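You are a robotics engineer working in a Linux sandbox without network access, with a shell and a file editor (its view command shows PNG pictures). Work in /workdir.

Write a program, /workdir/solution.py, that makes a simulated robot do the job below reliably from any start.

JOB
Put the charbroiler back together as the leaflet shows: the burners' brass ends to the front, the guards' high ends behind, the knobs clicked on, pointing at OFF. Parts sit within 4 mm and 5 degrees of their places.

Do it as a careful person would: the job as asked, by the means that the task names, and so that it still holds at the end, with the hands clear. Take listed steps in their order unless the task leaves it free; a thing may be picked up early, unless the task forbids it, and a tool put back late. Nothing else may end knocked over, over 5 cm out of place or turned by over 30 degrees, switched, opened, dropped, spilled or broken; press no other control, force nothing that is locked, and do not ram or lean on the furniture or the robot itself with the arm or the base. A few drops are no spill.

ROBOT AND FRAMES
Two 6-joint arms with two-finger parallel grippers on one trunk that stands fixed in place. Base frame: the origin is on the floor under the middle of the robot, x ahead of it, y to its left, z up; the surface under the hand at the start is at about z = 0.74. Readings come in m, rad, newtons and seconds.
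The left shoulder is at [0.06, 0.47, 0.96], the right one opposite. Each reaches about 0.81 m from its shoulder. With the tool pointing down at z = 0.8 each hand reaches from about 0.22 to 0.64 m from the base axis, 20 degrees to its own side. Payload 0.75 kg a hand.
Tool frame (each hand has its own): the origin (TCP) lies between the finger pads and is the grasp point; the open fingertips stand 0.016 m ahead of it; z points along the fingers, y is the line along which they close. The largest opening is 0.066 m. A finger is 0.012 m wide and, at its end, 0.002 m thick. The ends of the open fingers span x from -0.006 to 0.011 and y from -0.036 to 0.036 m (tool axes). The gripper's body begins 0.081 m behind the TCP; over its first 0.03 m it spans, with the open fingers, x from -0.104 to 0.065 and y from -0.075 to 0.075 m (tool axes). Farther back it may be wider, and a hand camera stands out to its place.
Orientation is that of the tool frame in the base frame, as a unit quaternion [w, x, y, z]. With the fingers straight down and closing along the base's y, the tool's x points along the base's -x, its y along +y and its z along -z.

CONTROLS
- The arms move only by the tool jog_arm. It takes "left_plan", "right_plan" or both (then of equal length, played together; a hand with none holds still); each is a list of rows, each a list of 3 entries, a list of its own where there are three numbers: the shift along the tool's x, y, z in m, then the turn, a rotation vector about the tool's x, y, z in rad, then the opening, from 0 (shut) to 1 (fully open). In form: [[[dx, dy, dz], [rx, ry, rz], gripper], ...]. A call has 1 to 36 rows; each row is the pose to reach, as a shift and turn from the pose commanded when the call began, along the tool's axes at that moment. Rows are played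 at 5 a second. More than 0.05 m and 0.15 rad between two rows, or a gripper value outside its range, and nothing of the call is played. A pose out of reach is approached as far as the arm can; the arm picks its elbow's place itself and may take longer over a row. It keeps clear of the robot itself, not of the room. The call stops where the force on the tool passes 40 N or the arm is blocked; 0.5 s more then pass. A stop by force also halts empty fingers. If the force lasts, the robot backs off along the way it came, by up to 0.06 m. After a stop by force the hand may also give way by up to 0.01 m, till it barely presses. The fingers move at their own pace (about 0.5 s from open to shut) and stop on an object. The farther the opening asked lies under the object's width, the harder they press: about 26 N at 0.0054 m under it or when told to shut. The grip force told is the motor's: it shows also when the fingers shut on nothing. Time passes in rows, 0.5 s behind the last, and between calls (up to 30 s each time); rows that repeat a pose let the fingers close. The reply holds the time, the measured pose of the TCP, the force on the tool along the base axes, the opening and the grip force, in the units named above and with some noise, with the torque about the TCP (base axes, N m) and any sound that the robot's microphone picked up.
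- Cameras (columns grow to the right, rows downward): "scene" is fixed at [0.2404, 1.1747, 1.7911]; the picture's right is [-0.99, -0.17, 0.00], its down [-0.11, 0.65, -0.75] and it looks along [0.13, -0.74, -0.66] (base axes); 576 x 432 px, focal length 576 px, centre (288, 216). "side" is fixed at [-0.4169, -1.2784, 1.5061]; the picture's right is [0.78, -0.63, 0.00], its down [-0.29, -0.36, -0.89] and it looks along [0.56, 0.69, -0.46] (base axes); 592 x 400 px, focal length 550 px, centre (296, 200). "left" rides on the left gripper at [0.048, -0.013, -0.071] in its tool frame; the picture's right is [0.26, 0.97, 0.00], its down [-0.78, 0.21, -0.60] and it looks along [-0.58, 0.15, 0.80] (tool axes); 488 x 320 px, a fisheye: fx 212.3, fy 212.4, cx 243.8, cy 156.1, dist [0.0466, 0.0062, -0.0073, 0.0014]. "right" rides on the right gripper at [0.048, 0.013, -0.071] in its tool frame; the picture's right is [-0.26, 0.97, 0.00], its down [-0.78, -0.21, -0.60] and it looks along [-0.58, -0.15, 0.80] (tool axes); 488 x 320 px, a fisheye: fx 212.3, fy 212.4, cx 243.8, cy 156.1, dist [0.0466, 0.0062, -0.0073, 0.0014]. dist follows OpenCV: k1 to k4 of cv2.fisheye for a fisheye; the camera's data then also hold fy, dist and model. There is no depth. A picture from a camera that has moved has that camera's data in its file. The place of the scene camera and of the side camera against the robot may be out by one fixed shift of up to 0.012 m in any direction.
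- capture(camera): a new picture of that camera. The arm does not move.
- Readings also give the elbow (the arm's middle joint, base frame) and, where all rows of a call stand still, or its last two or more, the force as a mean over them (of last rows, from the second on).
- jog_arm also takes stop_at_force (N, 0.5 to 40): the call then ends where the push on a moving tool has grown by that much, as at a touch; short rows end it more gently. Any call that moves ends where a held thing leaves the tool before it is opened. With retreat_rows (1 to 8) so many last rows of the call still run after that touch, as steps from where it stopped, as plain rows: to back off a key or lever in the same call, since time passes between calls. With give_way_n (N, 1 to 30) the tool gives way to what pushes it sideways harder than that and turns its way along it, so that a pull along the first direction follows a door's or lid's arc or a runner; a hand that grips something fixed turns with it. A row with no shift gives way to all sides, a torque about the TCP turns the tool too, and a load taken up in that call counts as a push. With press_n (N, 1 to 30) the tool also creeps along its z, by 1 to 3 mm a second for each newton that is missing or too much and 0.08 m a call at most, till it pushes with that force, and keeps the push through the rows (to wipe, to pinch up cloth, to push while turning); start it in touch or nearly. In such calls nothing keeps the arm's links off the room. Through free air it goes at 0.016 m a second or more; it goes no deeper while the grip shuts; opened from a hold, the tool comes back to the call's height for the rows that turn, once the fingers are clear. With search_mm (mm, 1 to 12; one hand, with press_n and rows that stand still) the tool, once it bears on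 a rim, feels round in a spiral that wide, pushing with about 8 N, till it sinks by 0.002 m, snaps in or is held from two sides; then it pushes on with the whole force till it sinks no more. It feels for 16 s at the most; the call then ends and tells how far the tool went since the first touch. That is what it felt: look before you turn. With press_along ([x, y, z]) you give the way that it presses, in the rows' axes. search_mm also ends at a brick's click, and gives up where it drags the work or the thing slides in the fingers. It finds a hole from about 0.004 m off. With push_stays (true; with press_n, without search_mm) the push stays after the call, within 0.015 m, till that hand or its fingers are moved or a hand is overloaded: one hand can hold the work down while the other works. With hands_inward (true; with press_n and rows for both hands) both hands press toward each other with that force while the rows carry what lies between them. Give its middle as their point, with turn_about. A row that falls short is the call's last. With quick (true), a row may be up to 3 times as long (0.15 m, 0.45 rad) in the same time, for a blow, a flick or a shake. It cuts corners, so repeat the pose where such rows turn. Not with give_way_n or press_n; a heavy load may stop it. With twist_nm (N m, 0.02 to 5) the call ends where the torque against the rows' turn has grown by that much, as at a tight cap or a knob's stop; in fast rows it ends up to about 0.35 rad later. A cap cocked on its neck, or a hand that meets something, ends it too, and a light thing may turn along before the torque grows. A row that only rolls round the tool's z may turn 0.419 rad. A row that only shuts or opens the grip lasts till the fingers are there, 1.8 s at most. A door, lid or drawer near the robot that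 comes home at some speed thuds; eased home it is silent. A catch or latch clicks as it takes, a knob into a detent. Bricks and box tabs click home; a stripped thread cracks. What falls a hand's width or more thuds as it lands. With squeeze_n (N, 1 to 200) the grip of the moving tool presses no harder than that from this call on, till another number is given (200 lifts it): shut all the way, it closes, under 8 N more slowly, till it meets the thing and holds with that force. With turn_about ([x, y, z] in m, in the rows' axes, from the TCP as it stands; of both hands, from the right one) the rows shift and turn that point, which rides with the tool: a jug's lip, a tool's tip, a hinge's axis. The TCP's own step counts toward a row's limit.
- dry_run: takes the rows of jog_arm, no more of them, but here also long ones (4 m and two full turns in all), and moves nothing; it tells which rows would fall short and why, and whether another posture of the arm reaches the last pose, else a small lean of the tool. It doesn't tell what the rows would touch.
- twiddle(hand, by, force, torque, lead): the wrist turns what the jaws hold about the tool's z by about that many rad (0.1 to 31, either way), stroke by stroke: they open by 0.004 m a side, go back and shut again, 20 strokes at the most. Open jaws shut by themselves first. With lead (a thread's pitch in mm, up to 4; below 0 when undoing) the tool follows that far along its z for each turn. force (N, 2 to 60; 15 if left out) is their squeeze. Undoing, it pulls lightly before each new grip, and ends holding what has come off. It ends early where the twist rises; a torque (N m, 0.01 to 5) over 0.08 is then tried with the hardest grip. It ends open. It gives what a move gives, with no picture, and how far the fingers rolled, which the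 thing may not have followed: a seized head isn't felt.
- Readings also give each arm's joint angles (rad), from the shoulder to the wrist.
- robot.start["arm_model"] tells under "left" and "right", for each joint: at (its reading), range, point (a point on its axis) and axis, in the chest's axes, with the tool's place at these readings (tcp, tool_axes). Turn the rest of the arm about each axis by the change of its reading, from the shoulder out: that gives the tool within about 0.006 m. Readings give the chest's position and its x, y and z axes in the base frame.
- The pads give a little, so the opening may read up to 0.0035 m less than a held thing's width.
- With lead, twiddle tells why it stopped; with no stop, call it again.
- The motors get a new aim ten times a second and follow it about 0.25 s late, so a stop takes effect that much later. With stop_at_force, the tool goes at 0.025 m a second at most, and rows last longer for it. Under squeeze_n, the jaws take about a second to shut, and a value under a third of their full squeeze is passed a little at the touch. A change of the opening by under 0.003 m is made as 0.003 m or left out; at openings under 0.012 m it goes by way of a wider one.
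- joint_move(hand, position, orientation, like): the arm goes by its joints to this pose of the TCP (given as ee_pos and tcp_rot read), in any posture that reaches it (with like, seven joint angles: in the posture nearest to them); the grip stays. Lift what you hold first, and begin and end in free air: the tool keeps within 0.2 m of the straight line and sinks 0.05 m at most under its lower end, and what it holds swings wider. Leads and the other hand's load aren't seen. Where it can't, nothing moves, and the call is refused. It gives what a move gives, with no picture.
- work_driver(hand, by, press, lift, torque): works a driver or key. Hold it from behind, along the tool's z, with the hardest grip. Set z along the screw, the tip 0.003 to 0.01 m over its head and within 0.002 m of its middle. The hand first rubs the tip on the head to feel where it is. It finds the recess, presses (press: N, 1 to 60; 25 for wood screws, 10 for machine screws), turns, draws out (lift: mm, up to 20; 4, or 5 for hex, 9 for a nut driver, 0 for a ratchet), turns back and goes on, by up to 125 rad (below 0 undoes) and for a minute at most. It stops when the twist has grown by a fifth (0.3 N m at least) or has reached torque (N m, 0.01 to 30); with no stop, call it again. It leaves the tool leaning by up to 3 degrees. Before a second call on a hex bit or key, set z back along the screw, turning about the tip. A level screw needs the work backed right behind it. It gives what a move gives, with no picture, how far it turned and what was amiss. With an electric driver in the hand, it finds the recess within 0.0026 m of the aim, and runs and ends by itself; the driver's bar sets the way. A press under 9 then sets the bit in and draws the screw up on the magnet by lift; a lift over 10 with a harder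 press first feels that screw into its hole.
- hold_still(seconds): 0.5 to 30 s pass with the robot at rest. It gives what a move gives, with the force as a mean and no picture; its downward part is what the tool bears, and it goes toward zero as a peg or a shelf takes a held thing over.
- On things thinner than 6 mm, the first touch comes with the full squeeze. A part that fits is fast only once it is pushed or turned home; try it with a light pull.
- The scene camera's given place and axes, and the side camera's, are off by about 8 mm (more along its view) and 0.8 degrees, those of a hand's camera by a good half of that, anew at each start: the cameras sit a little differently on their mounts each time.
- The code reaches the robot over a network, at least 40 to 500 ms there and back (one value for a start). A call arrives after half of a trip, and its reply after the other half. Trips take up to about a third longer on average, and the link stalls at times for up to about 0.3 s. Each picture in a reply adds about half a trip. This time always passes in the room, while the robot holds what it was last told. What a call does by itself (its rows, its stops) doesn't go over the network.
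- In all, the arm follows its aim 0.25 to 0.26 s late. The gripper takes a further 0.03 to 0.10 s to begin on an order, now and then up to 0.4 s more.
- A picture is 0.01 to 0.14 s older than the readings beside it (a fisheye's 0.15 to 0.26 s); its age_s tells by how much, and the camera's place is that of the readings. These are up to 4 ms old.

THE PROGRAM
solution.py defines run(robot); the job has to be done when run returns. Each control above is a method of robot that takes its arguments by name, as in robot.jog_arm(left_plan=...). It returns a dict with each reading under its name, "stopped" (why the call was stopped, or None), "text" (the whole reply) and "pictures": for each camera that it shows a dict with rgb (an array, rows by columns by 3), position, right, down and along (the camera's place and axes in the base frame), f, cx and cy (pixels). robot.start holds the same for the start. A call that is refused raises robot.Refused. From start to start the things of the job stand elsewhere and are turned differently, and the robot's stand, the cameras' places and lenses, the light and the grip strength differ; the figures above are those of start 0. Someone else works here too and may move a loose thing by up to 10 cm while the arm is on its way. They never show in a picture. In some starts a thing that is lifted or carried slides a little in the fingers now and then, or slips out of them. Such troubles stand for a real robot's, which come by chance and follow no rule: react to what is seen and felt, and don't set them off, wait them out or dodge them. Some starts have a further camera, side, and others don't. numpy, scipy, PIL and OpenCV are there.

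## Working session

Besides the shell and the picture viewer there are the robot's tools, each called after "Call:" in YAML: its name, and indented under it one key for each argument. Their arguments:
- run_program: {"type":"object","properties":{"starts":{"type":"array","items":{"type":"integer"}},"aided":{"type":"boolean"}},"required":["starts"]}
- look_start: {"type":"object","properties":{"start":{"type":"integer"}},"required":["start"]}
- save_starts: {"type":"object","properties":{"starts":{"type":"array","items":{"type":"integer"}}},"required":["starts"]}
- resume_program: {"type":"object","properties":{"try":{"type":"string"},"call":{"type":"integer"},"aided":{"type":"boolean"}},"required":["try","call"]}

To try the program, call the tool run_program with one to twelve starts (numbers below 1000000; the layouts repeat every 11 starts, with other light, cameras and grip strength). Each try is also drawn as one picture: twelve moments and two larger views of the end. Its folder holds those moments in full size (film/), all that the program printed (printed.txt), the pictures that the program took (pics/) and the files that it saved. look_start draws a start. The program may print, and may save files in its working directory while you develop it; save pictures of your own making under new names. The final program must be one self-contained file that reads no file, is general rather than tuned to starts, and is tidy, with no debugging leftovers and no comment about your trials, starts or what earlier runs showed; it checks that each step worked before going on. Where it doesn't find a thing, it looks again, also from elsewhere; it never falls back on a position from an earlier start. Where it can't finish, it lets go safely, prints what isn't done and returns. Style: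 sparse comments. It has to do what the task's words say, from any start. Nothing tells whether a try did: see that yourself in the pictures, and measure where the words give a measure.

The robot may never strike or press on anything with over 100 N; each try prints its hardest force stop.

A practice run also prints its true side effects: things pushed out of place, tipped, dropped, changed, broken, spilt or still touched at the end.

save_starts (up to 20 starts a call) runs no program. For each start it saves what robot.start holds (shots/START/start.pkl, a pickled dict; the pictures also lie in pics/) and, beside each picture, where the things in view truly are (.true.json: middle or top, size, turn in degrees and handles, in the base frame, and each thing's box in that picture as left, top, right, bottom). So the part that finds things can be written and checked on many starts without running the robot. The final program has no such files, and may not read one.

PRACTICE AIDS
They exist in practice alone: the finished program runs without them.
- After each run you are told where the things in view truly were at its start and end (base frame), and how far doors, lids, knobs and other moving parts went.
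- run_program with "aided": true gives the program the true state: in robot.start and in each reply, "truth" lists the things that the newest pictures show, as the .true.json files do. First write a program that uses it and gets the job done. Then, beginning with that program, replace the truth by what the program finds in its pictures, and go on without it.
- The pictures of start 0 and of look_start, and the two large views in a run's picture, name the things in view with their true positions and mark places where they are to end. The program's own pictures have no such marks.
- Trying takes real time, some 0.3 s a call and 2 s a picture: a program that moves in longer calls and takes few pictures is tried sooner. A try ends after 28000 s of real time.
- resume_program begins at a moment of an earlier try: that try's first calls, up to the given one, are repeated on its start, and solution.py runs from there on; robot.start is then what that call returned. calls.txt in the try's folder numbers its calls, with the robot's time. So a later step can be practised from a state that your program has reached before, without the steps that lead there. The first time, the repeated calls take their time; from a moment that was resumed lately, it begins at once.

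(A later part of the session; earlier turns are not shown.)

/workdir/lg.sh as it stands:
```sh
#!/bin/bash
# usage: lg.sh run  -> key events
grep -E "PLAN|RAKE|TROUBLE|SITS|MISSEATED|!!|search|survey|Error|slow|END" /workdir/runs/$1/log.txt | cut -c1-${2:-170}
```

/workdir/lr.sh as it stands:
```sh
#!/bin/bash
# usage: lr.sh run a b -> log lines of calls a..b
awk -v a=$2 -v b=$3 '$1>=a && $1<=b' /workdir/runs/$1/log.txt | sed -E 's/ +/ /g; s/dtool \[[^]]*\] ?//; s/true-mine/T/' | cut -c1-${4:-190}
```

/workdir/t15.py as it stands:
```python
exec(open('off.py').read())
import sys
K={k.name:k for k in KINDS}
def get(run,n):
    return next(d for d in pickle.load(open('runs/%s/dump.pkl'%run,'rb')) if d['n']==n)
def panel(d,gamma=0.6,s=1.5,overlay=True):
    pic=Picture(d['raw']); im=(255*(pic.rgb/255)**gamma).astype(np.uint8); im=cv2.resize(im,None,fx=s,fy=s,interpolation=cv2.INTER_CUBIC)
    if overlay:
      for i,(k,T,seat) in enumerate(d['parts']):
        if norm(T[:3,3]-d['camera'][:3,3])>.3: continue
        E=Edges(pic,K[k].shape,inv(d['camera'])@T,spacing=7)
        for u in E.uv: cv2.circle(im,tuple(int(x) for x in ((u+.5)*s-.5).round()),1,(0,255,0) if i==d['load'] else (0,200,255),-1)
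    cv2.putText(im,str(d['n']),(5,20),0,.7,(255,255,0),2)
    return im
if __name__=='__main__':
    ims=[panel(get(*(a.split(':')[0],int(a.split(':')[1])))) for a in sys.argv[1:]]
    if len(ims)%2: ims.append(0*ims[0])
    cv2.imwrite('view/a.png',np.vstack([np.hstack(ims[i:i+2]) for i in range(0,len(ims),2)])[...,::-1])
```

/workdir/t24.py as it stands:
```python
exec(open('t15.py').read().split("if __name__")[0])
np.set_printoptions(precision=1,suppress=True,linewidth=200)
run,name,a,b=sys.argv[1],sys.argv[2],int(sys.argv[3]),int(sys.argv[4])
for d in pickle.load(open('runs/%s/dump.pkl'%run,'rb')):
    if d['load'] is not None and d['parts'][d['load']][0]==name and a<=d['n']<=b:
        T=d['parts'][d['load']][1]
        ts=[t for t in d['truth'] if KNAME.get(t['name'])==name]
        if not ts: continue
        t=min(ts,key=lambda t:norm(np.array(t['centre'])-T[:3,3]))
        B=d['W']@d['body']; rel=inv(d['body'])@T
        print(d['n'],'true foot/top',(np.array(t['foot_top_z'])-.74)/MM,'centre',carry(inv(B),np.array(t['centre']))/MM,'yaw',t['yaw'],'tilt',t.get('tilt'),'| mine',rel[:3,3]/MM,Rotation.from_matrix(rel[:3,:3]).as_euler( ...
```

```bash
cd /workdir && ./lg.sh 022_start14 120 | head -24; python3 t24.py 022_start14 guard 0 400 | cut -c1-140 | sed -E 's/ +/ /g' | awk '{ if ($0 ~ /centre \[ ?-?[0-9]?[0-9]\./) print }'
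```

```text
  48 search 17 found; missing {} 
  48 survey {} body [526.3 -13.5] 0.34 cpu 51
  48 PLAN guard [460. 472. 740.] cost 1.5 0.1s seat 1 l p-8 r0 o1 w2 t0 z0 op7.0 h50 | l p-8 r0 o1 w2 t-7 z1 op7.0 h38
  63 PLAN guard [460. 471. 790.] cost 1.0 0.1s seat 1 l p-8 r-0 o1 w2 t-7 z1 op7.0 h38
  86 SITS guard [-1.9  1.2  0.   0.   0.  -0.2] true-mine [ 1.5 -0.2  2.1] yaw 0.2
  86 PLAN guard [406. 572. 740.] cost 2.8 0.2s seat 0 l p8 r0 o11 w2 t0 z0 op7.0 h50 | l p8 r0 o11 w2 t0 z0 op7.0 h50 | 
  99 PLAN guard [406. 572. 791.] cost 2.7 0.2s seat 0 l p8 r0 o11 w2 t0 z0 op7.0 h50 | r p16 r0 o14 w2 t0 z0 op7.0 h50 |
 113 PLAN guard [316. -14. 820.] cost 0.2 0.1s seat 0 r p16 r0 o14 w2 t0 z0 op7.0 h50 | r p16 r0 o14 w2 t0 z0 op7.0 h40
 125 PLAN guard [318. -13. 874.] cost 0.0 0.1s seat 0 r p16 r0 o14 w2 t0 z0 op7.0 h40
 163 TROUBLE a guard keeps catching on its seat
 164 PLAN guard [ 524. -175.  935.] cost 0.0 0.1s seat 0 r p18 r-1 o14 w2 t0 z0 op7.0 h40
 206 TROUBLE a guard keeps catching on its seat
 207 PLAN guard [ 525. -171.  941.] cost 0.0 0.1s seat 0 r p19 r-1 o15 w2 t0 z0 op7.0 h40
 225 SITS guard [ 0.3 -0.4  0.   0.   0.   0.1] true-mine [ 0.3 -0.   2.1] yaw -0.1
 225 PLAN trough [ 680. -581.  740.] cost 1.3 0.2s seat 0 r p-16 r0 o53 w1 t0 z0 op7.0 h50 | r p-16 r0 o53 w1 t0 z0 op7.
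 239 PLAN trough [ 682. -577.  794.] cost 0.0 0.2s seat 0 r p-17 r-1 o53 w1 t0 z0 op7.0 h46
 242 PLAN trough [360. -15. 847.] cost 0.0 0.2s seat 0 r p-16 r-1 o53 w1 t0 z0 op7.0 h46
 265 !! jog_arm stopped in row 6 (right hand): the force on the tool passed its limit at 41 N (the readings are from aft
 265 TROUBLE the right arm was stopped: stopped in row 6 (right hand): the force on the tool passed its limit at 41 N (t
 266 PLAN trough [351. -10. 863.] cost 0.5 0.1s seat 0 r p-12 r-5 o55 w1 t-6 z2 op3.5 h44
 269 PLAN trough [366. -24. 848.] cost 0.3 0.1s seat 0 r p-12 r-6 o53 w1 t0 z0 op3.5 h46
 271 PLAN trough [366. -17. 851.] cost 0.1 0.1s seat 0 r p-5 r-6 o56 w1 t0 z0 op3.5 h46
 295 TROUBLE a trough keeps catching on its seat
 296 PLAN trough [367. -27. 843.] cost 0.5 0.1s seat 0 r p7 r-7 o55 w1 t-6 z2 op3.5 h44
63 true foot/top [ 50. 132.] centre [-62.4 484.8 91. ] yaw -91.0 tilt 0 | mine [-63.5 484.8 50.1] [-0.2 -0.2 -1. ]
65 true foot/top [179. 265.] centre [-11.4 162.8 222. ] yaw -90.0 tilt 7 | mine [-11.8 158.4 181.8] [-7.2 0.1 0. ]
68 true foot/top [174. 268.] centre [ -7.4 166.8 221. ] yaw -90.0 tilt 7 | mine [ -6.4 162.4 181. ] [-6.9 -2.2 0.3]
73 true foot/top [163. 247.] centre [ 0.6 161.8 205. ] yaw -90.0 tilt 7 | mine [ 0.4 157.8 164.5] [-6.6 -0.2 0.2]
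75 true foot/top [158. 242.] centre [ 1.6 161.8 200. ] yaw -90.0 tilt 7 | mine [ 1.6 157.6 158.9] [-6.7 -0.8 0.1]
78 true foot/top [160. 248.] centre [ -1.4 163.8 204. ] yaw -90.0 tilt 8 | mine [ -1.5 159.4 163.6] [-7.3 -0.2 0.1]
80 true foot/top [148. 234.] centre [ -0.4 163.8 191. ] yaw -90.0 tilt 8 | mine [ 0.2 158.7 151.3] [-7.6 -0.7 0.1]
129 true foot/top [182. 265.] centre [ -12.4 -157.2 223. ] yaw -90.0 tilt 0 | mine [ -13.1 -158. 182.5] [-0.6 0.2 0.1]
131 true foot/top [173. 264.] centre [ -7.4 -158.2 219. ] yaw -90.0 tilt 2 | mine [ -6.6 -158.1 178.2] [ 0.1 -1.9 0. ]
137 true foot/top [162. 244.] centre [ 1.6 -157.2 203. ] yaw -90.0 tilt 0 | mine [ 0.9 -157.7 162.7] [ 0.1 -0.1 -0. ]
141 true foot/top [162. 245.] centre [ 0.6 -159.2 204. ] yaw -90.0 tilt 0 | mine [ -0.3 -159.2 163.1] [-0.1 0.2 -0.1]
143 true foot/top [158. 240.] centre [ 1.6 -158.2 199. ] yaw -90.0 tilt 0 | mine [ 2.9 -157.7 157.7] [-0. -1.1 -0. ]
146 true foot/top [159. 244.] centre [ -1.4 -158.2 202. ] yaw -89.0 tilt 1 | mine [ -1.1 -157. 160.2] [ 1. -0.6 0.4]
148 true foot/top [158. 246.] centre [ -1.4 -158.2 202. ] yaw -89.0 tilt 1 | mine [ -1.4 -157.8 160.8] [0.6 0.2 0.2]
152 true foot/top [160. 245.] centre [ -2.4 -157.2 203. ] yaw -89.0 tilt 1 | mine [ -2.3 -157.4 162. ] [-0.4 -0.4 0.2]
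154 true foot/top [158. 240.] centre [ -1.4 -158.2 199. ] yaw -90.0 tilt 0 | mine [ 0.3 -157.7 157.5] [-0.1 -1.6 -0.2]
156 true foot/top [157. 247.] centre [ -4.4 -160.2 202. ] yaw -90.0 tilt 2 | mine [ -3.4 -160. 161.3] [0.7 0.1 0.2]
158 true foot/top [146. 240.] centre [ -3.4 -159.2 193. ] yaw -90.0 tilt 3 | mine [ -3. -159.8 151.9] [0.3 0.8 0.1]
161 true foot/top [156. 247.] centre [ -3.4 -159.2 202. ] yaw -90.0 tilt 2 | mine [ -2.3 -158.8 160.4] [ 1. -0. -0.2]
163 true foot/top [146. 240.] centre [ -2.4 -158.2 193. ] yaw -90.0 tilt 3 | mine [ -2.2 -158.9 152. ] [ 0.2 0.3 -0.2]
166 true foot/top [175. 270.] centre [ -14.4 -158.2 223. ] yaw -89.0 tilt 3 | mine [ -13.9 -157.2 181.2] [0.6 0.3 0.4]
169 true foot/top [176. 261.] centre [ -9.4 -160.2 218. ] yaw -90.0 tilt 0 | mine [ -7.4 -160.4 177. ] [-0.1 -1.8 0. ]
175 true foot/top [162. 246.] centre [ -0.4 -158.2 204. ] yaw -90.0 tilt 0 | mine [ -0.9 -158.6 162.8] [-0.3 0. 0. ]
177 true foot/top [158. 240.] centre [ 0.6 -157.2 199. ] yaw -90.0 tilt 0 | mine [ 0.8 -158.1 157.8] [-0.4 -1.2 -0.1]
182 true foot/top [160. 244.] centre [ -0.4 -157.2 202. ] yaw -90.0 tilt 1 | mine [ -1.1 -156.8 160.9] [ 0.7 -0.1 0.1]
184 true foot/top [158. 240.] centre [ 0.6 -155.2 199. ] yaw -90.0 tilt 1 | mine [ 0.8 -154. 157.7] [ 0.7 -0.4 0.1]
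189 true foot/top [162. 246.] centre [ -2.4 -158.2 204. ] yaw -90.0 tilt 1 | mine [ -2.6 -158.1 162.7] [0.8 0.2 0.2]
192 true foot/top [162. 246.] centre [ -1.4 -161.2 204. ] yaw -90.0 tilt 1 | mine [ -2.3 -160.6 163.2] [ 0.7 0.3 -0.1]
194 true foot/top [157. 240.] centre [ -1.4 -162.2 199. ] yaw -90.0 tilt 1 | mine [ -1.1 -161.6 157.9] [ 1. -0.9 -0.6]
196 true foot/top [157. 244.] centre [ -3.4 -158.2 200. ] yaw -90.0 tilt 1 | mine [ -3.6 -158.7 159.4] [ 0.3 0.1 -0.2]
201 true foot/top [158. 244.] centre [ -2.4 -160.2 201. ] yaw -90.0 tilt 1 | mine [ -3.1 -159.9 160.3] [0.5 0.2 0.3]
204 true foot/top [159. 245.] centre [ -3.4 -158.2 202. ] yaw -90.0 tilt 1 | mine [ -3.9 -158.3 161.1] [0.8 0.2 0.2]
206 true foot/top [158. 240.] centre [ -2.4 -156.2 199. ] yaw -89.0 tilt 0 | mine [ -2. -156.6 158. ] [-0.3 -0.5 0.2]
209 true foot/top [181. 267.] centre [ -12.4 -159.2 224. ] yaw -90.0 tilt 1 | mine [ -12.8 -159.7 183.5] [0.1 0.3 0.1]
211 true foot/top [175. 263.] centre [ -9.4 -159.2 219. ] yaw -90.0 tilt 1 | mine [ -8.4 -159.4 178. ] [ 0.1 -1.6 -0. ]
217 true foot/top [161. 243.] centre [ 0.6 -158.2 202. ] yaw -90.0 tilt 0 | mine [ 0.1 -158.9 161.1] [-0.1 -0.1 0.1]
219 true foot/top [148. 232.] centre [ -0.4 -159.2 190. ] yaw -90.0 tilt 1 | mine [ -0.6 -159.6 149.5] [ 0.3 -0.2 -0.1]
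```

```bash
cd /workdir && ./lr.sh 022_start14 225 272 150 | grep -v creep;  python3 t24.py 022_start14 trough 239 272 | sed -E 's/ +/ /g'
```

```text
 225 look body n793 s0.64 
 225 measure guard True n305 s0.74 d [ 0.3 -0.4 2.3 -0.1 -0.2 0.1] T [ 0.4 -0.1 -0.2] yaw -0.1
 225 SITS guard [ 0.3 -0.4 0. 0. 0. 0.1] T [ 0.3 -0. 2.1] yaw -0.1
 225 PLAN trough [ 680. -581. 740.] cost 1.3 0.2s seat 0 r p-16 r0 o53 w1 t0 z0 op7.0 h50 | r p-16 r0 o53 w1 t0 z0 op7.0 h46
 229 look body n0 s0.00 
 229 measure trough True n337 s0.55 d [ 1.1 -1.7 0. 0. 0. 0.3] T [-0.9 1.5 -0.1] yaw -0.4
 231 look body n0 s0.00 
 231 measure trough True n400 s0.49 d [ 0.1 -0.9 0. 0. 0. -0.5] T [-1.1 2.4 -0.1] yaw 0.1
 236 fingers 0.0 -> 2.5 F24 moved [ 0.4 -0.1 -0.3 0.1 0.2 -0.1]
 239 look body n0 s0.00 | load s0.40/12 d[-0.2 0.4 -0.5 -1.2 0.8 0.1] T [-0.9 2.7 0.1] yaw -0.4
 239 PLAN trough [ 682. -577. 794.] cost 0.0 0.2s seat 0 r p-17 r-1 o53 w1 t0 z0 op7.0 h46
 242 look body n638 s0.62 | load s0.44/3 d[-0.2 -0. -3.7 -0.2 -0.7 0.1] | x0.7 y-0.1,0.2 z47.9,46.9 T [-1.6 2.4 -3.2] yaw -0.1
 242 PLAN trough [360. -15. 847.] cost 0.0 0.2s seat 0 r p-16 r-1 o53 w1 t0 z0 op7.0 h46
 244 look body n608 s0.62 | load s0.45/3 d[-0. 0.5 -1.9 -0.5 -0.5 0.1] | x1.4 y0.6,1.4 z46.7,46.2 T [-2.2 2.5 -4.2] yaw -0.2
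 249 look body n537 s0.61 | load s0.33/12 d[-2.7 -0.5 -4.8 -0. -1.7 0.1] | x-5.8 y-5.7,-4.0 z34.6,27.3 T [ 0.3 6.2 -0.7] yaw -1.5
 254 look body n544 s0.60 | load s0.36/3 d[-0.6 -0.3 -4.2 -1.2 -0.9 -0.1] | x-2.2 y-5.6,-2.5 z30.5,27.1 T [ 0.2 5.5 -0.6] yaw -1.9
 259 look body n529 s0.59 | load s0.33/3 d[-1.3 -0.2 -0.6 -0.5 -0.4 0.8] | x-2.2 y-2.1,-2.8 z25.6,24.4 T [0.4 3.9 2.2] yaw 0.2
 264 look body n554 s0.58 | load s0.30/3 d[-0.1 0.1 0. -1.1 -1. 0.2] | x-2.2 y-2.9,-2.3 z26.8,23.4 T [0.1 3.9 2.1] yaw -0.2
 265 !! jog_arm stopped in row 6 (right hand): the force on the tool passed its limit at 41 N (the readings are from after the stop); the commanded po
 265 TROUBLE the right arm was stopped: stopped in row 6 (right hand): the force on the tool passed its limit at 41 N (the readings are from after the
 266 PLAN trough [351. -10. 863.] cost 0.5 0.1s seat 0 r p-12 r-5 o55 w1 t-6 z2 op3.5 h44
 269 look body n586 s0.61 | load s0.32/3 d[ 2.8 0.2 3.3 -0.8 0.4 -0. ] | x9.3 y7.8,6.1 z46.0,47.0 T [-1.9 1.4 -8.3] yaw 0.5
 269 PLAN trough [366. -24. 848.] cost 0.3 0.1s seat 0 r p-12 r-6 o53 w1 t0 z0 op3.5 h46
 271 look body n710 s0.57 | load s0.31/3 d[-3. 0.3 4.4 -0. -7.5 0.1] | x2.8 y6.3,5.7 z63.8,39.3 T [ 1.9 2.6 -12.2] yaw 0.2
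 271 PLAN trough [366. -17. 851.] cost 0.1 0.1s seat 0 r p-5 r-6 o56 w1 t0 z0 op3.5 h46
239 true foot/top [52. 97.] centre [ 151.7 -567.2 74. ] yaw -28.0 tilt 1 | mine [ 152.4 -564. 53.8] [ -1.5 0.3 152.4]
242 true foot/top [103. 146.] centre [-163.4 0.8 124. ] yaw 90.0 tilt 1 | mine [-166. -0.7 107.1] [ -0.4 0.3 -89.9]
244 true foot/top [101. 142.] centre [-162.4 0.8 122. ] yaw 90.0 tilt 1 | mine [-165. -1.4 106.1] [ -0.5 0.2 -89.8]
249 true foot/top [ 81. 139.] centre [-164.4 4.8 110. ] yaw 89.0 tilt 27 | mine [-170.8 5.8 90.6] [ -0.7 2.1 -89.5]
254 true foot/top [ 78. 138.] centre [-164.4 1.8 108. ] yaw 89.0 tilt 34 | mine [-170.1 2.2 88.5] [ -0.5 1. -89.1]
259 true foot/top [ 76. 139.] centre [-164.4 1.8 107. ] yaw 90.0 tilt 40 | mine [-168.4 2.2 84.7] [ -0.4 0.4 -90.2]
264 true foot/top [ 75. 139.] centre [-164.4 1.8 107. ] yaw 90.0 tilt 40 | mine [-168.6 2.2 84.8] [ -0.8 1. -89.8]
269 true foot/top [ 99. 140.] centre [-156.4 -7.2 120. ] yaw 90.0 tilt 1 | mine [-160. -9.3 108.3] [ -6.3 -0.3 -90.5]
271 true foot/top [ 97. 140.] centre [-157.4 -7.2 119. ] yaw 90.0 tilt 5 | mine [-160. -2.8 111.3] [ -0.1 7.1 -90.2]
```

```bash
cd /workdir && ./lg.sh 022_start20 130 | head -30;  python3 t24.py 022_start20 trough 0 400 | sed -E 's/ +/ /g' | head -22
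```

```text
  48 search 17 found; missing {} 
  48 survey {} body [519.3  37.9] -0.32 cpu 49
  48 PLAN guard [473. 535. 740.] cost 0.5 0.1s seat 1 l p-16 r0 o14 w2 t0 z0 op7.0 h50 | l p-16 r0 o14 w2 t0 z0 op7.0 h40
  59 PLAN guard [475. 536. 792.] cost 0.0 0.1s seat 1 l p-16 r0 o14 w2 t0 z0 op7.0 h40
  88 MISSEATED guard [-5.4  0.3  8.5  0.   2.7  0.1] true-mine [ 0.7 -0.2 -0.4] yaw -0.0
  88 PLAN guard [515. 197. 892.] cost 0.2 0.1s seat 1 l p16 r0 o14 w2 t0 z0 op7.0 h62 | l p16 r0 o14 w2 t0 z0 op7.0 h40
 100 PLAN guard [515. 198. 953.] cost 0.0 0.1s seat 1 l p16 r0 o14 w2 t0 z0 op7.0 h40
 117 SITS guard [ 1.4  0.2  0.   0.   0.  -0.5] true-mine [-0.1 -0.1  2.1] yaw 0.5
 117 PLAN guard [559. 602. 740.] cost 2.9 0.2s seat 0 l p0 r0 o12 w2 t0 z0 op7.0 h50 | l p0 r0 o12 w2 t0 z0 op7.0 h50 | r p24 r0 o
 131 PLAN guard [562. 603. 791.] cost 2.9 0.2s seat 0 l p-0 r0 o12 w2 t0 z0 op7.0 h50 | r p24 r0 o14 w2 t0 z0 op7.0 h50 | r p24 r0
 141 PLAN guard [310.  37. 820.] cost 0.4 0.1s seat 0 r p24 r0 o14 w2 t0 z0 op7.0 h50 | r p24 r0 o14 w2 t0 z0 op7.0 h40
 157 PLAN guard [311.  36. 870.] cost 0.0 0.1s seat 0 r p24 r-0 o14 w2 t0 z0 op7.0 h40
 178 SITS guard [-0.4  0.8  0.   0.   0.  -0.2] true-mine [ 1.9 -0.1  2.1] yaw 0.3
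 178 PLAN trough [ 667. -546.  740.] cost 1.3 0.1s seat 0 r p-8 r0 o-54 w1 t-6 z0 op7.0 h50 | r p-8 r0 o-54 w1 t0 z0 op7.0 h46
 189 PLAN trough [ 671. -546.  798.] cost 0.0 0.1s seat 0 r p-7 r0 o-54 w1 t0 z0 op7.0 h46
 214 TROUBLE a trough keeps catching on its seat
 215 PLAN trough [357.  35. 854.] cost 0.1 0.1s seat 0 r p3 r-3 o-58 w1 t0 z0 op3.5 h46
 236 !! jog_arm stopped in row 6 (right hand): the force on the tool passed its limit at 40 N (the readings are from after the sto
 236 TROUBLE the right arm was stopped: stopped in row 6 (right hand): the force on the tool passed its limit at 40 N (the reading
 237 PLAN trough [347.  42. 856.] cost 0.2 0.1s seat 0 r p8 r-4 o-56 w1 t0 z0 op3.5 h46
 256 !! jog_arm stopped in row 5 (right hand): the force on the tool passed its limit at 40 N (the readings are from after the sto
 256 TROUBLE the right arm was stopped: stopped in row 5 (right hand): the force on the tool passed its limit at 40 N (the reading
 257 PLAN trough [347.  40. 857.] cost 2.2 0.1s seat 0 r p16 r-4 o-56 w1 t-6 z8 op3.5 h38
 278 TROUBLE the right arm cannot reach
 278 PLAN trough [354.  39. 830.] cost 3.6 0.6s seat 0 r p30 r-1 o-56 w1 t0 z0 op7.0 h50 | l p0 r0 o-54 w1 t0 z0 op7.0 h50 | l p0 
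 309 PLAN trough [315.  40. 820.] cost 1.1 0.4s seat 0 l p0 r0 o-54 w1 t0 z0 op7.0 h50 | l p0 r0 o-54 w1 t0 z0 op7.0 h46
 313 TROUBLE a trough is not where it was seen
 327 search 0 found; missing {'trough': 1} []
 393 search 0 found; missing {'trough': 1} []
 393 TROUBLE a trough is missing
189 true foot/top [ 54. 102.] centre [ 153.6 -581.1 78. ] yaw -132.0 tilt 6 | mine [ 154.8 -583.4 58.4] [-7.1 -1.4 47.8]
192 true foot/top [104. 146.] centre [-162.6 1.8 125. ] yaw -90.0 tilt 1 | mine [-163.2 0.7 105.4] [ 1.3 0.1 89.6]
197 true foot/top [ 89. 139.] centre [-164.6 3.8 114. ] yaw -90.0 tilt 15 | mine [-167.6 3.3 91. ] [-0.5 0.5 90.6]
202 true foot/top [ 87. 139.] centre [-164.6 3.8 113. ] yaw -90.0 tilt 17 | mine [-167.7 2.6 91.7] [-0.2 0.6 90.5]
207 true foot/top [ 82. 138.] centre [-166.6 2.8 110. ] yaw -90.0 tilt 26 | mine [-170.2 2.7 91.3] [ 0.5 -3.6 91.2]
212 true foot/top [ 79. 138.] centre [-165.6 3.8 108. ] yaw -91.0 tilt 31 | mine [-170. 8.2 88.3] [ 1. -4.9 90.7]
214 true foot/top [ 76. 138.] centre [-166.6 2.8 107. ] yaw -91.0 tilt 35 | mine [-170.4 8.9 85.7] [ 0.5 -6.7 90.6]
217 true foot/top [ 93. 140.] centre [-159.6 -9.2 117. ] yaw -90.0 tilt 10 | mine [-161.2 -6. 95.7] [ 0.3 0.5 89.6]
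222 true foot/top [ 87. 140.] centre [-162.6 -5.2 113. ] yaw -90.0 tilt 20 | mine [-164.8 -1.5 89.7] [ 0.2 0. 90.1]
225 true foot/top [ 82. 139.] centre [-163.6 -3.2 110. ] yaw -90.0 tilt 28 | mine [-167.7 -2.6 85. ] [ 0.2 -1.3 90.7]
230 true foot/top [ 82. 138.] centre [-163.6 -0.2 110. ] yaw -90.0 tilt 28 | mine [-168. 0.9 84.2] [ 1. -1.4 90.7]
235 true foot/top [ 88. 140.] centre [-161.6 0.8 114. ] yaw -90.0 tilt 18 | mine [-163.9 2.1 92.3] [-1.2 -1.2 90.5]
240 true foot/top [ 93. 140.] centre [-161.6 -3.2 117. ] yaw -91.0 tilt 10 | mine [-163. -2.5 94.7] [ 0.2 -0.2 89.5]
245 true foot/top [ 84. 139.] centre [-163.6 0.8 112. ] yaw -91.0 tilt 23 | mine [-166.1 1.1 86.8] [-0.3 -1.9 90.4]
248 true foot/top [ 84. 139.] centre [-164.6 0.8 112. ] yaw -91.0 tilt 23 | mine [-166.1 1.6 85.9] [-0. -1.8 90.3]
253 true foot/top [ 84. 139.] centre [-164.6 0.8 112. ] yaw -91.0 tilt 23 | mine [-166.6 1. 86.1] [ 0.4 -2.3 90.3]
255 true foot/top [ 84. 139.] centre [-164.6 0.8 112. ] yaw -91.0 tilt 23 | mine [-166.3 1.5 85.6] [-0.5 -2.1 90.5]
260 true foot/top [ 90. 140.] centre [-161.6 -5.2 115. ] yaw -91.0 tilt 15 | mine [-159.6 -5.5 92.1] [-6.2 -1. 90.2]
265 true foot/top [ 67. 119.] centre [-166.6 -2.2 93. ] yaw -91.0 tilt 8 | mine [-165. -0.9 72.5] [-6.5 -2.8 90.6]
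270 true foot/top [ 76. 124.] centre [-166.6 -2.2 100. ] yaw -91.0 tilt 6 | mine [-165.7 -1.4 80.5] [-6. -1.7 90.4]
275 true foot/top [ 63. 121.] centre [-166.6 -1.2 92. ] yaw -91.0 tilt 8 | mine [-165.4 -1. 72.7] [-6.4 0.7 90.4]
278 true foot/top [ 74. 132.] centre [-166.6 -0.2 103. ] yaw -91.0 tilt 7 | mine [-165.2 -0.3 89.7] [-6.7 -3.1 90.4]
```

```bash
cd /workdir && ls && wc -l src/*.py && cat build.sh
```

```text
arm1.py
ba0.pkl
ba0.py
ba1.pkl
ba1.py
ba2.pkl
ba2.py
ba3.pkl
ba3.py
build.sh
cal.pkl
cam.py
dev
fba.pkl
fba.py
gen1.py
gen2.py
lag.py
lg.sh
lr.sh
mont.py
o1.txt
o2.txt
off.py
pics
runs
scan.py
shots
solution.py
src
start0
sub.py
t.py
t1.py
t10.py
t11.py
t12.py
t13.py
t14.py
t15.py
t16.py
t17.py
t18.py
t19.py
t2.py
t20.py
t21.py
t22.py
t23.py
t24.py
t3.py
t4.py
t5.py
t6.py
t7.py
t8.py
t9.py
view
zoom.py
  173 src/a_geom.py
  174 src/b_shapes.py
  215 src/c_vision.py
  101 src/d_search.py
  297 src/e_arm.py
  237 src/f_bench.py
  323 src/g_plan.py
  339 src/h_job.py
 1859 total
#!/bin/bash
# usage: build.sh [extra files appended for experiments]
cd /workdir; cat src/*.py "$@" > solution.py; python -c "import ast;ast.parse(open('solution.py').read())"; wc -l solution.py
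```

```bash
cd /workdir && cat src/h_job.py
```

```text
# ---------------------------------------------------------------- the job

# Hand poses as x, y (to the hand's own side), z, yaw and forward lean.
PARK = (0.26, 0.50, 1.08, 0, 0)
SURVEY = ((0.33, 0.14, 1.06, -50, 0), (0.44, 0.10, 1.08, 0, 10), (0.30, 0.20, 1.06, -20, -10),
          (0.36, 0.36, 1.08, -95, 5), (0.56, 0.34, 1.08, 0, 15), (0.42, 0.38, 1.08, 0, 0),
          (0.28, 0.40, 1.08, 0, -15), (0.30, 0.62, 1.08, 0, -5), (0.48, 0.62, 1.08, 0, 10), (0.60, 0.46, 1.08, 0, 15))
FARTHER = ((0.66, 0.50, 1.03, -20, 25), (0.67, 0.36, 1.05, 0, 30), (0.62, 0.22, 1.07, 10, 30),
           (0.45, 0.45, 1.0, 60, 0), (0.36, 0.55, 1.0, -60, 0), (0.30, 0.28, 1.02, 40, -10))


def posture(arm, x, y, z, yaw, lean):
    return arm.joints(frame((x, y * arm.side, z), rz(yaw * arm.side * DEG) @ ry(-lean * DEG) @ DOWN))


def differs(a, b, shift, turn):
    d = untwist(inv(a) @ b)
    return norm(d[:3]) > shift * MM or norm(d[3:]) > turn * DEG


class Job:
    def __init__(self, robot):
        self.bench = Bench(robot)

    def holder(self):
        return next((arm for arm in self.bench.arms if arm.part), None)

    def loose(self, kind):
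        return [part for part in self.bench.parts if part.kind is kind and part.seat is None]

    def free_seats(self, kind):
        """The seats to fill next: from the sides to the middle, which leaves the hand most room."""
        free = [k for k in range(len(kind.seats)) if all(p.seat != k for p in self.bench.parts if p.kind is kind)]
        return [k for k in free if kind is KNOB or k // 2 == free[0] // 2]

    # getting about

    def travel(self, arm, q):
        arm.anchor()
        arm.move(find_route(self.bench, arm, q))

    def park(self, arm):
        if norm(arm.q - posture(arm, *PARK)) > 0.3:
            self.travel(arm, posture(arm, *PARK))

    def go(self, arm, q):
        for other in self.bench.arms:
            if other is not arm:
                self.park(other)
        self.travel(arm, q)

    # finding things

    def survey(self):
        bench, views = self.bench, []
        for arm in bench.arms:
            arm.anchor()
            arm.move([posture(arm, *PARK)])
        guesses = bench.guess_body()
        bench.body = guesses[0]
        for arm in bench.arms:
            shots = []
            for place in SURVEY:
                arm.move([posture(arm, *place)])
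                shots.append((arm.q, bench.capture(arm.hand)))
            arm.move([posture(arm, *PARK)])
            bench.find_mount(arm, [pic for _, pic in shots[:4]])
            for _, pic in shots:
                bench.hide_fingers(pic, arm)
            if not bench.adopt(arm, shots):
                raise Halted('the charbroiler was not found')
            views += bench.views_of(arm, shots)
        bench.search_table(views)
        if any(map(bench.missing, KINDS)):
            bench.search_table(views + self.tour(itertools.product(bench.arms, FARTHER)))
        bench.set_bounds()

    def tour(self, stops):
        views = []
        for arm, place in stops:
            if arm.grip < 1:
                arm.set_fingers(FULL_OPENING)
            self.go(arm, posture(arm, *place))
            views.append(self.bench.look(arm))
        return views

    def look_round(self, near=None):
        """Looks for the parts that are missing: about a place, or everywhere."""
        bench = self.bench
        stops = list(itertools.product(bench.arms, SURVEY + FARTHER))
        if near is not None:
            away = lambda stop: norm(carry(stop[0].tool(posture(*stop[:1], *stop[1])), np.array([-0.1, 0, 0.28])) - near)
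            nearest = sorted(stops, key=away)[:5]
            stops = [stop for stop in stops if stop in nearest]
        bench.search_table(self.tour(stops))

    def confirm(self, part, arm):
        """Looks at a part before touching it; False if it lies so differently that the plan must change."""
        planned, kind = part.pose, part.kind
        variants = [frame(R=rz(a * DEG)) for a in range(0, 360, 45 if kind is KNOB and part.level else 360)]
        along = 1.5 if kind is GUARD else 10
        doubt = spread((along, 10, 1), (0.5, 0.5, 20 if kind is KNOB else 4)) if part.level else spread(1.5, 1)
        found = self.bench.measure(part, arm, self.bench.look(arm), doubt, variants, 0.4 if part.level else 0.3)
        moved = np.abs(kind.misfit(part.pose, planned)).max() > 8 * MM
        if not found or moved and kind is GUARD:
            raise Lost(part, 'is not where it was seen')
        return not moved

    # taking

    def fetch(self, kind):
        """Takes the handiest loose part, or draws one closer."""
        bench = self.bench
        awkward = {part: min(strain(arm.joints(part.pose @ kind.grasps)).min() for arm in bench.arms)
                   for part in self.loose(kind)}
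        parts = sorted(awkward, key=lambda part: (part.pose[2, 3] < TABLE + 0.02, awkward[part]))
        if parts[0].pose[2, 3] > TABLE + 0.02:
            parts = parts[:1]
        for drawing in (kind in (GRATE, RADIANT) and parts[0].pose[2, 3] < TABLE + 0.02, False):
            for part in parts:
                steps = [] if drawing and awkward[part] > 1.5 else Plan(bench, part, self.free_seats(kind)).steps
                if steps:
                    return self.take(part, steps[0])
                rake = Rake(bench, part) if drawing else None
                if rake and rake.tools:
                    return self.rake(part, rake)
        raise Halted(f'no {kind.name} can be taken')

    def take(self, part, stance):
        bench, arm, kind = self.bench, stance.arm, part.kind
        relative = inv(part.pose) @ stance.pose @ stance.grasp
        goal = lambda height: shifted(part.pose @ relative, height * way_out(part.pose @ relative))
        arm.set_fingers(stance.opening)
        self.go(arm, arm.joints(shifted(goal(0), stance.hover * UP)))
        if not self.confirm(part, arm):
            return
        above = kind.shape.high[2] - carry(relative, FINGERTIP)[2] + 9 * MM
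        arm.creep(goal(above))
        bench.measure(part, arm, bench.look(arm), spread((2, 2, 1), (0.5, 0.5, 6 if kind is KNOB else 1)))
        arm.creep(goal(above - 5 * MM), upright=0.5, tolerance=MM)
        arm.creep(goal(0), tolerance=1.2 * MM, touching=True)
        if arm.tool()[2, 3] - goal(0)[2, 3] > 4 * MM:
            raise Halted(f'the fingers did not get down beside a {kind.name}')
        arm.set_fingers(0)
        if abs(arm.opening - stance.width + 2 * MM) > 4 * MM:
            arm.set_fingers(stance.opening)
            raise Halted(f'the fingers missed a {kind.name}')
        lift = [goal(12 * MM), shifted(goal(0), stance.hover * UP)]
        if part.pose[2, 3] < TABLE + 0.01:
            part.home = part.pose
        arm.hold(part, inv(stance.grasp), stance.width)
        for tool in lift:
            arm.creep(tool)
        bench.look(arm)
        if arm.load_support < 0.25:
            raise Lost(part, 'did not come up with the hand')

    def rake(self, part, rake):
        bench, arm, planned = self.bench, rake.arm, part.pose
        arm.set_fingers(rake.opening)
        self.go(arm, arm.joints(shifted(rake.tools[0], 45 * MM * UP)))
        if not self.confirm(part, arm):
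            return
        tools = part.pose @ inv(planned) @ np.array(rake.tools)
        arm.creep(shifted(tools[0], 14 * MM * UP), upright=0.5, tolerance=2 * MM)
        tools[:, 2, 3] -= (12 if rake.lengthwise else 2) * MM
        arm.creep(tools[0], touching=True)
        arm.move(arm.joints(tools[1:]), SLOW, touching=True)
        part.pose = shifted(part.pose, rake.shift)
        arm.creep(shifted(tools[-1], 55 * MM * UP))
        if not bench.measure(part, arm, bench.look(arm), spread((18, 12, 1), (0.5, 0.5, 10))):
            raise Lost(part, 'did not follow the fingers')

    # putting

    @staticmethod
    def lead(arm, pose, **options):
        arm.creep(pose @ inv(arm.held), pose[:3, 3], touching=True, **options)

    def line_up(self, arm, pose, tolerance):
        for _ in range(4):
            arm.creep(pose @ inv(arm.held), pose[:3, 3], 0.4, tolerance)
            self.bench.look(arm)
            if np.abs(arm.part.kind.misfit(arm.part.pose, pose) * (1, 1, 0.4)).max() < 1.2 * tolerance:
                break

    def square_up(self, arm, seat):
        """Leads a guard, its front a little low, against the back plate, which sets it level and shows where it lies."""
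        at = lambda back: seat @ frame((back * MM, 0, 35 * MM), ry(-2 * DEG))
        self.line_up(arm, at(-7), 1.5 * MM)
        for pose in map(at, (8, 13, 18)):
            self.lead(arm, pose)
            if (inv(pose) @ arm.part.pose)[0, 3] < -3 * MM:
                break
        lying, pads = inv(seat) @ arm.part.pose, frame((inv(seat) @ arm.tool() @ PADS)[:3, 3])
        lying = pads @ frame(R=ry(np.arcsin(lying[2, 0]))) @ inv(pads) @ lying
        lying[0, 3] = 1.5 * MM
        arm.hold(arm.part, inv(arm.tool()) @ seat @ lying, arm.width)

    def lower(self, arm, stance):
        """Lowers the load through each guide of its seat; where it catches, it is lifted and aimed a little aside."""
        part, kind = arm.part, arm.part.kind
        raised = carry(stance.pose, kind.shape.corners)[:, 2].min() - stance.spot.pose[2, 3]
        bias, held, probe = np.zeros(3), arm.held, (10 if kind in (GUARD, TROUGH) else 7) * MM
        at = lambda height: shifted(stance.pose, stance.pose[:3, :3] @ bias + height * UP)
        for gate in kind.gates - raised:
            if gate < MM:
                return self.line_up(arm, at(0), 0.8 * MM)
            for aside in (1.5, -1.5, 0, None):
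                self.line_up(arm, at(gate + 4 * MM), 0.8 * MM)
                inside = at(gate - probe if gate > probe + 2 * MM else 0)
                self.lead(arm, inside)
                self.bench.look(arm)
                heights = kind.misfit(part.pose, inside)[:, 2]
                if heights.max() < probe / 2:
                    break
                if aside is None or differs(arm.held, held, 8, 10):
                    raise Halted(f'a {kind.name} keeps catching on its seat')
                bias[1] = aside * MM
                if gate == kind.gates[0] - raised:
                    bias[0] += np.clip(0.3 * (heights[0] - heights[1]), -probe / 5, probe / 5)
        self.lead(arm, at(0))

    def press_on(self, arm, seat):
        """Sets a knob on its stem and pushes until it snaps home."""
        for force, search in ((20, 3), (26, 5), (30, 7)):
            if arm.part.pose[2, 3] > seat[2, 3] + 5 * MM or force == 30:
                self.line_up(arm, shifted(seat, (KNOB.gates[0] + 3 * MM) * UP), 0.7 * MM)
            reply = arm.send([arm.command] * 4, press_n=force, press_along=(-arm.tool()[2, :3]).tolist(), search_mm=search)
            self.bench.look(arm)
            if 'snap' in reply['text'].partition('heard')[2]:
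                return
        raise Halted('a knob does not snap onto its stem')

    def put(self, stance):
        bench, arm, seat = self.bench, stance.arm, stance.spot.seat
        part, kind = arm.part, arm.part.kind
        at = lambda height: shifted(stance.pose, height * UP)
        self.go(arm, arm.joints(stance.approach(kind, stance.hover) @ inv(arm.held)))
        bench.look(arm)
        if differs(arm.held, inv(stance.grasp), 4, 4):
            return
        if seat is None:
            self.line_up(arm, at(9 * MM), 2 * MM)
            self.lead(arm, at(0), tolerance=1.5 * MM)
        elif kind is KNOB:
            self.press_on(arm, stance.pose)
        else:
            if kind is GUARD:
                self.square_up(arm, stance.pose)
            self.lower(arm, stance)
        arm.hold(None)
        arm.set_fingers(stance.opening)
        part.pose = min((stance.spot.pose @ turn for turn in kind.turns), key=lambda T: norm(T - stance.pose))
        part.level = seat is None
        tool = arm.tool()
        arm.creep(shifted(tool, 25 * MM * way_out(tool)), touching=True)
        arm.creep(shifted(tool, max(stance.hover, 45 * MM) * UP))
        if seat is None:
            if not bench.measure(part, arm, bench.look(arm), spread((4, 4, 1), (0.5, 0.5, 4))):
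                raise Lost(part, 'is not where it was set down')
        elif self.sits(part, arm):
            part.seat = seat

    def sits(self, part, arm):
        """Whether a part that has been let go over its seat lies in it."""
        bench, kind, wanted = self.bench, part.kind, part.pose
        for q in viewpoints(bench, arm, part)[:2]:
            self.travel(arm, q)
            part.pose = wanted
            if bench.measure(part, arm, bench.look(arm), spread((2, 2.5, 1.5), (4, 1, 1.2)), kind.perches(), 0.28):
                if np.abs(kind.misfit(part.pose, wanted)).max() < 3.4 * MM and not differs(part.pose, wanted, 3.6, 4.5):
                    part.pose = levelled(part.pose, wanted[2, 3])
                    return True
        return False

    # the whole

    def recover(self, trouble):
        """Gets the hands back into free air, and finds a lost part again."""
        bench = self.bench
        for arm in bench.arms:
            if isinstance(trouble, Lost) and arm.part is trouble.part:
                arm.hold(None)
            if arm.tool()[2, 3] < 1.0:
                try:
                    arm.creep(shifted(arm.tool(), 45 * MM * way_out(arm.tool())), touching=True)
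                except Halted:
                    continue
        if isinstance(trouble, Lost):
            bench.parts.remove(trouble.part)
            self.look_round(trouble.part.pose[:3, 3])

    def advance(self, kind):
        holder = self.holder()
        if holder:
            unsure = kind is GUARD and differs(holder.held, holder.taken, 4, 3.5)
            plans = (Plan(self.bench, holder.part, seats).steps for seats in (self.free_seats(kind), [])[int(unsure):])
            steps = next((steps for steps in plans if steps), None)
            if not steps:
                raise Halted(f'there is nowhere to put the {kind.name}')
            self.put(steps[0])
        elif self.loose(kind):
            self.fetch(kind)
        else:
            self.look_round()
            if not self.loose(kind):
                raise Halted(f'a {kind.name} is missing')

    def install(self, kind):
        """Seats all parts of a kind; False if too much goes wrong."""
        setbacks, trouble = 0, None
        for _ in range(12 * len(kind.seats)):
            try:
                if trouble:
                    pending, trouble = trouble, None
                    self.recover(pending)
                self.advance(kind)
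            except Halted as error:
                print(error)
                setbacks, trouble = setbacks + 1, error
            if not self.free_seats(kind) or setbacks > 6:
                break
        return not self.free_seats(kind)

    def run(self):
        self.survey()
        for kind in KINDS:
            if not self.install(kind):
                print('not done:', kind.name)
                break
        for arm in self.bench.arms:
            self.park(arm)


def run(robot):
    Job(robot).run()
```

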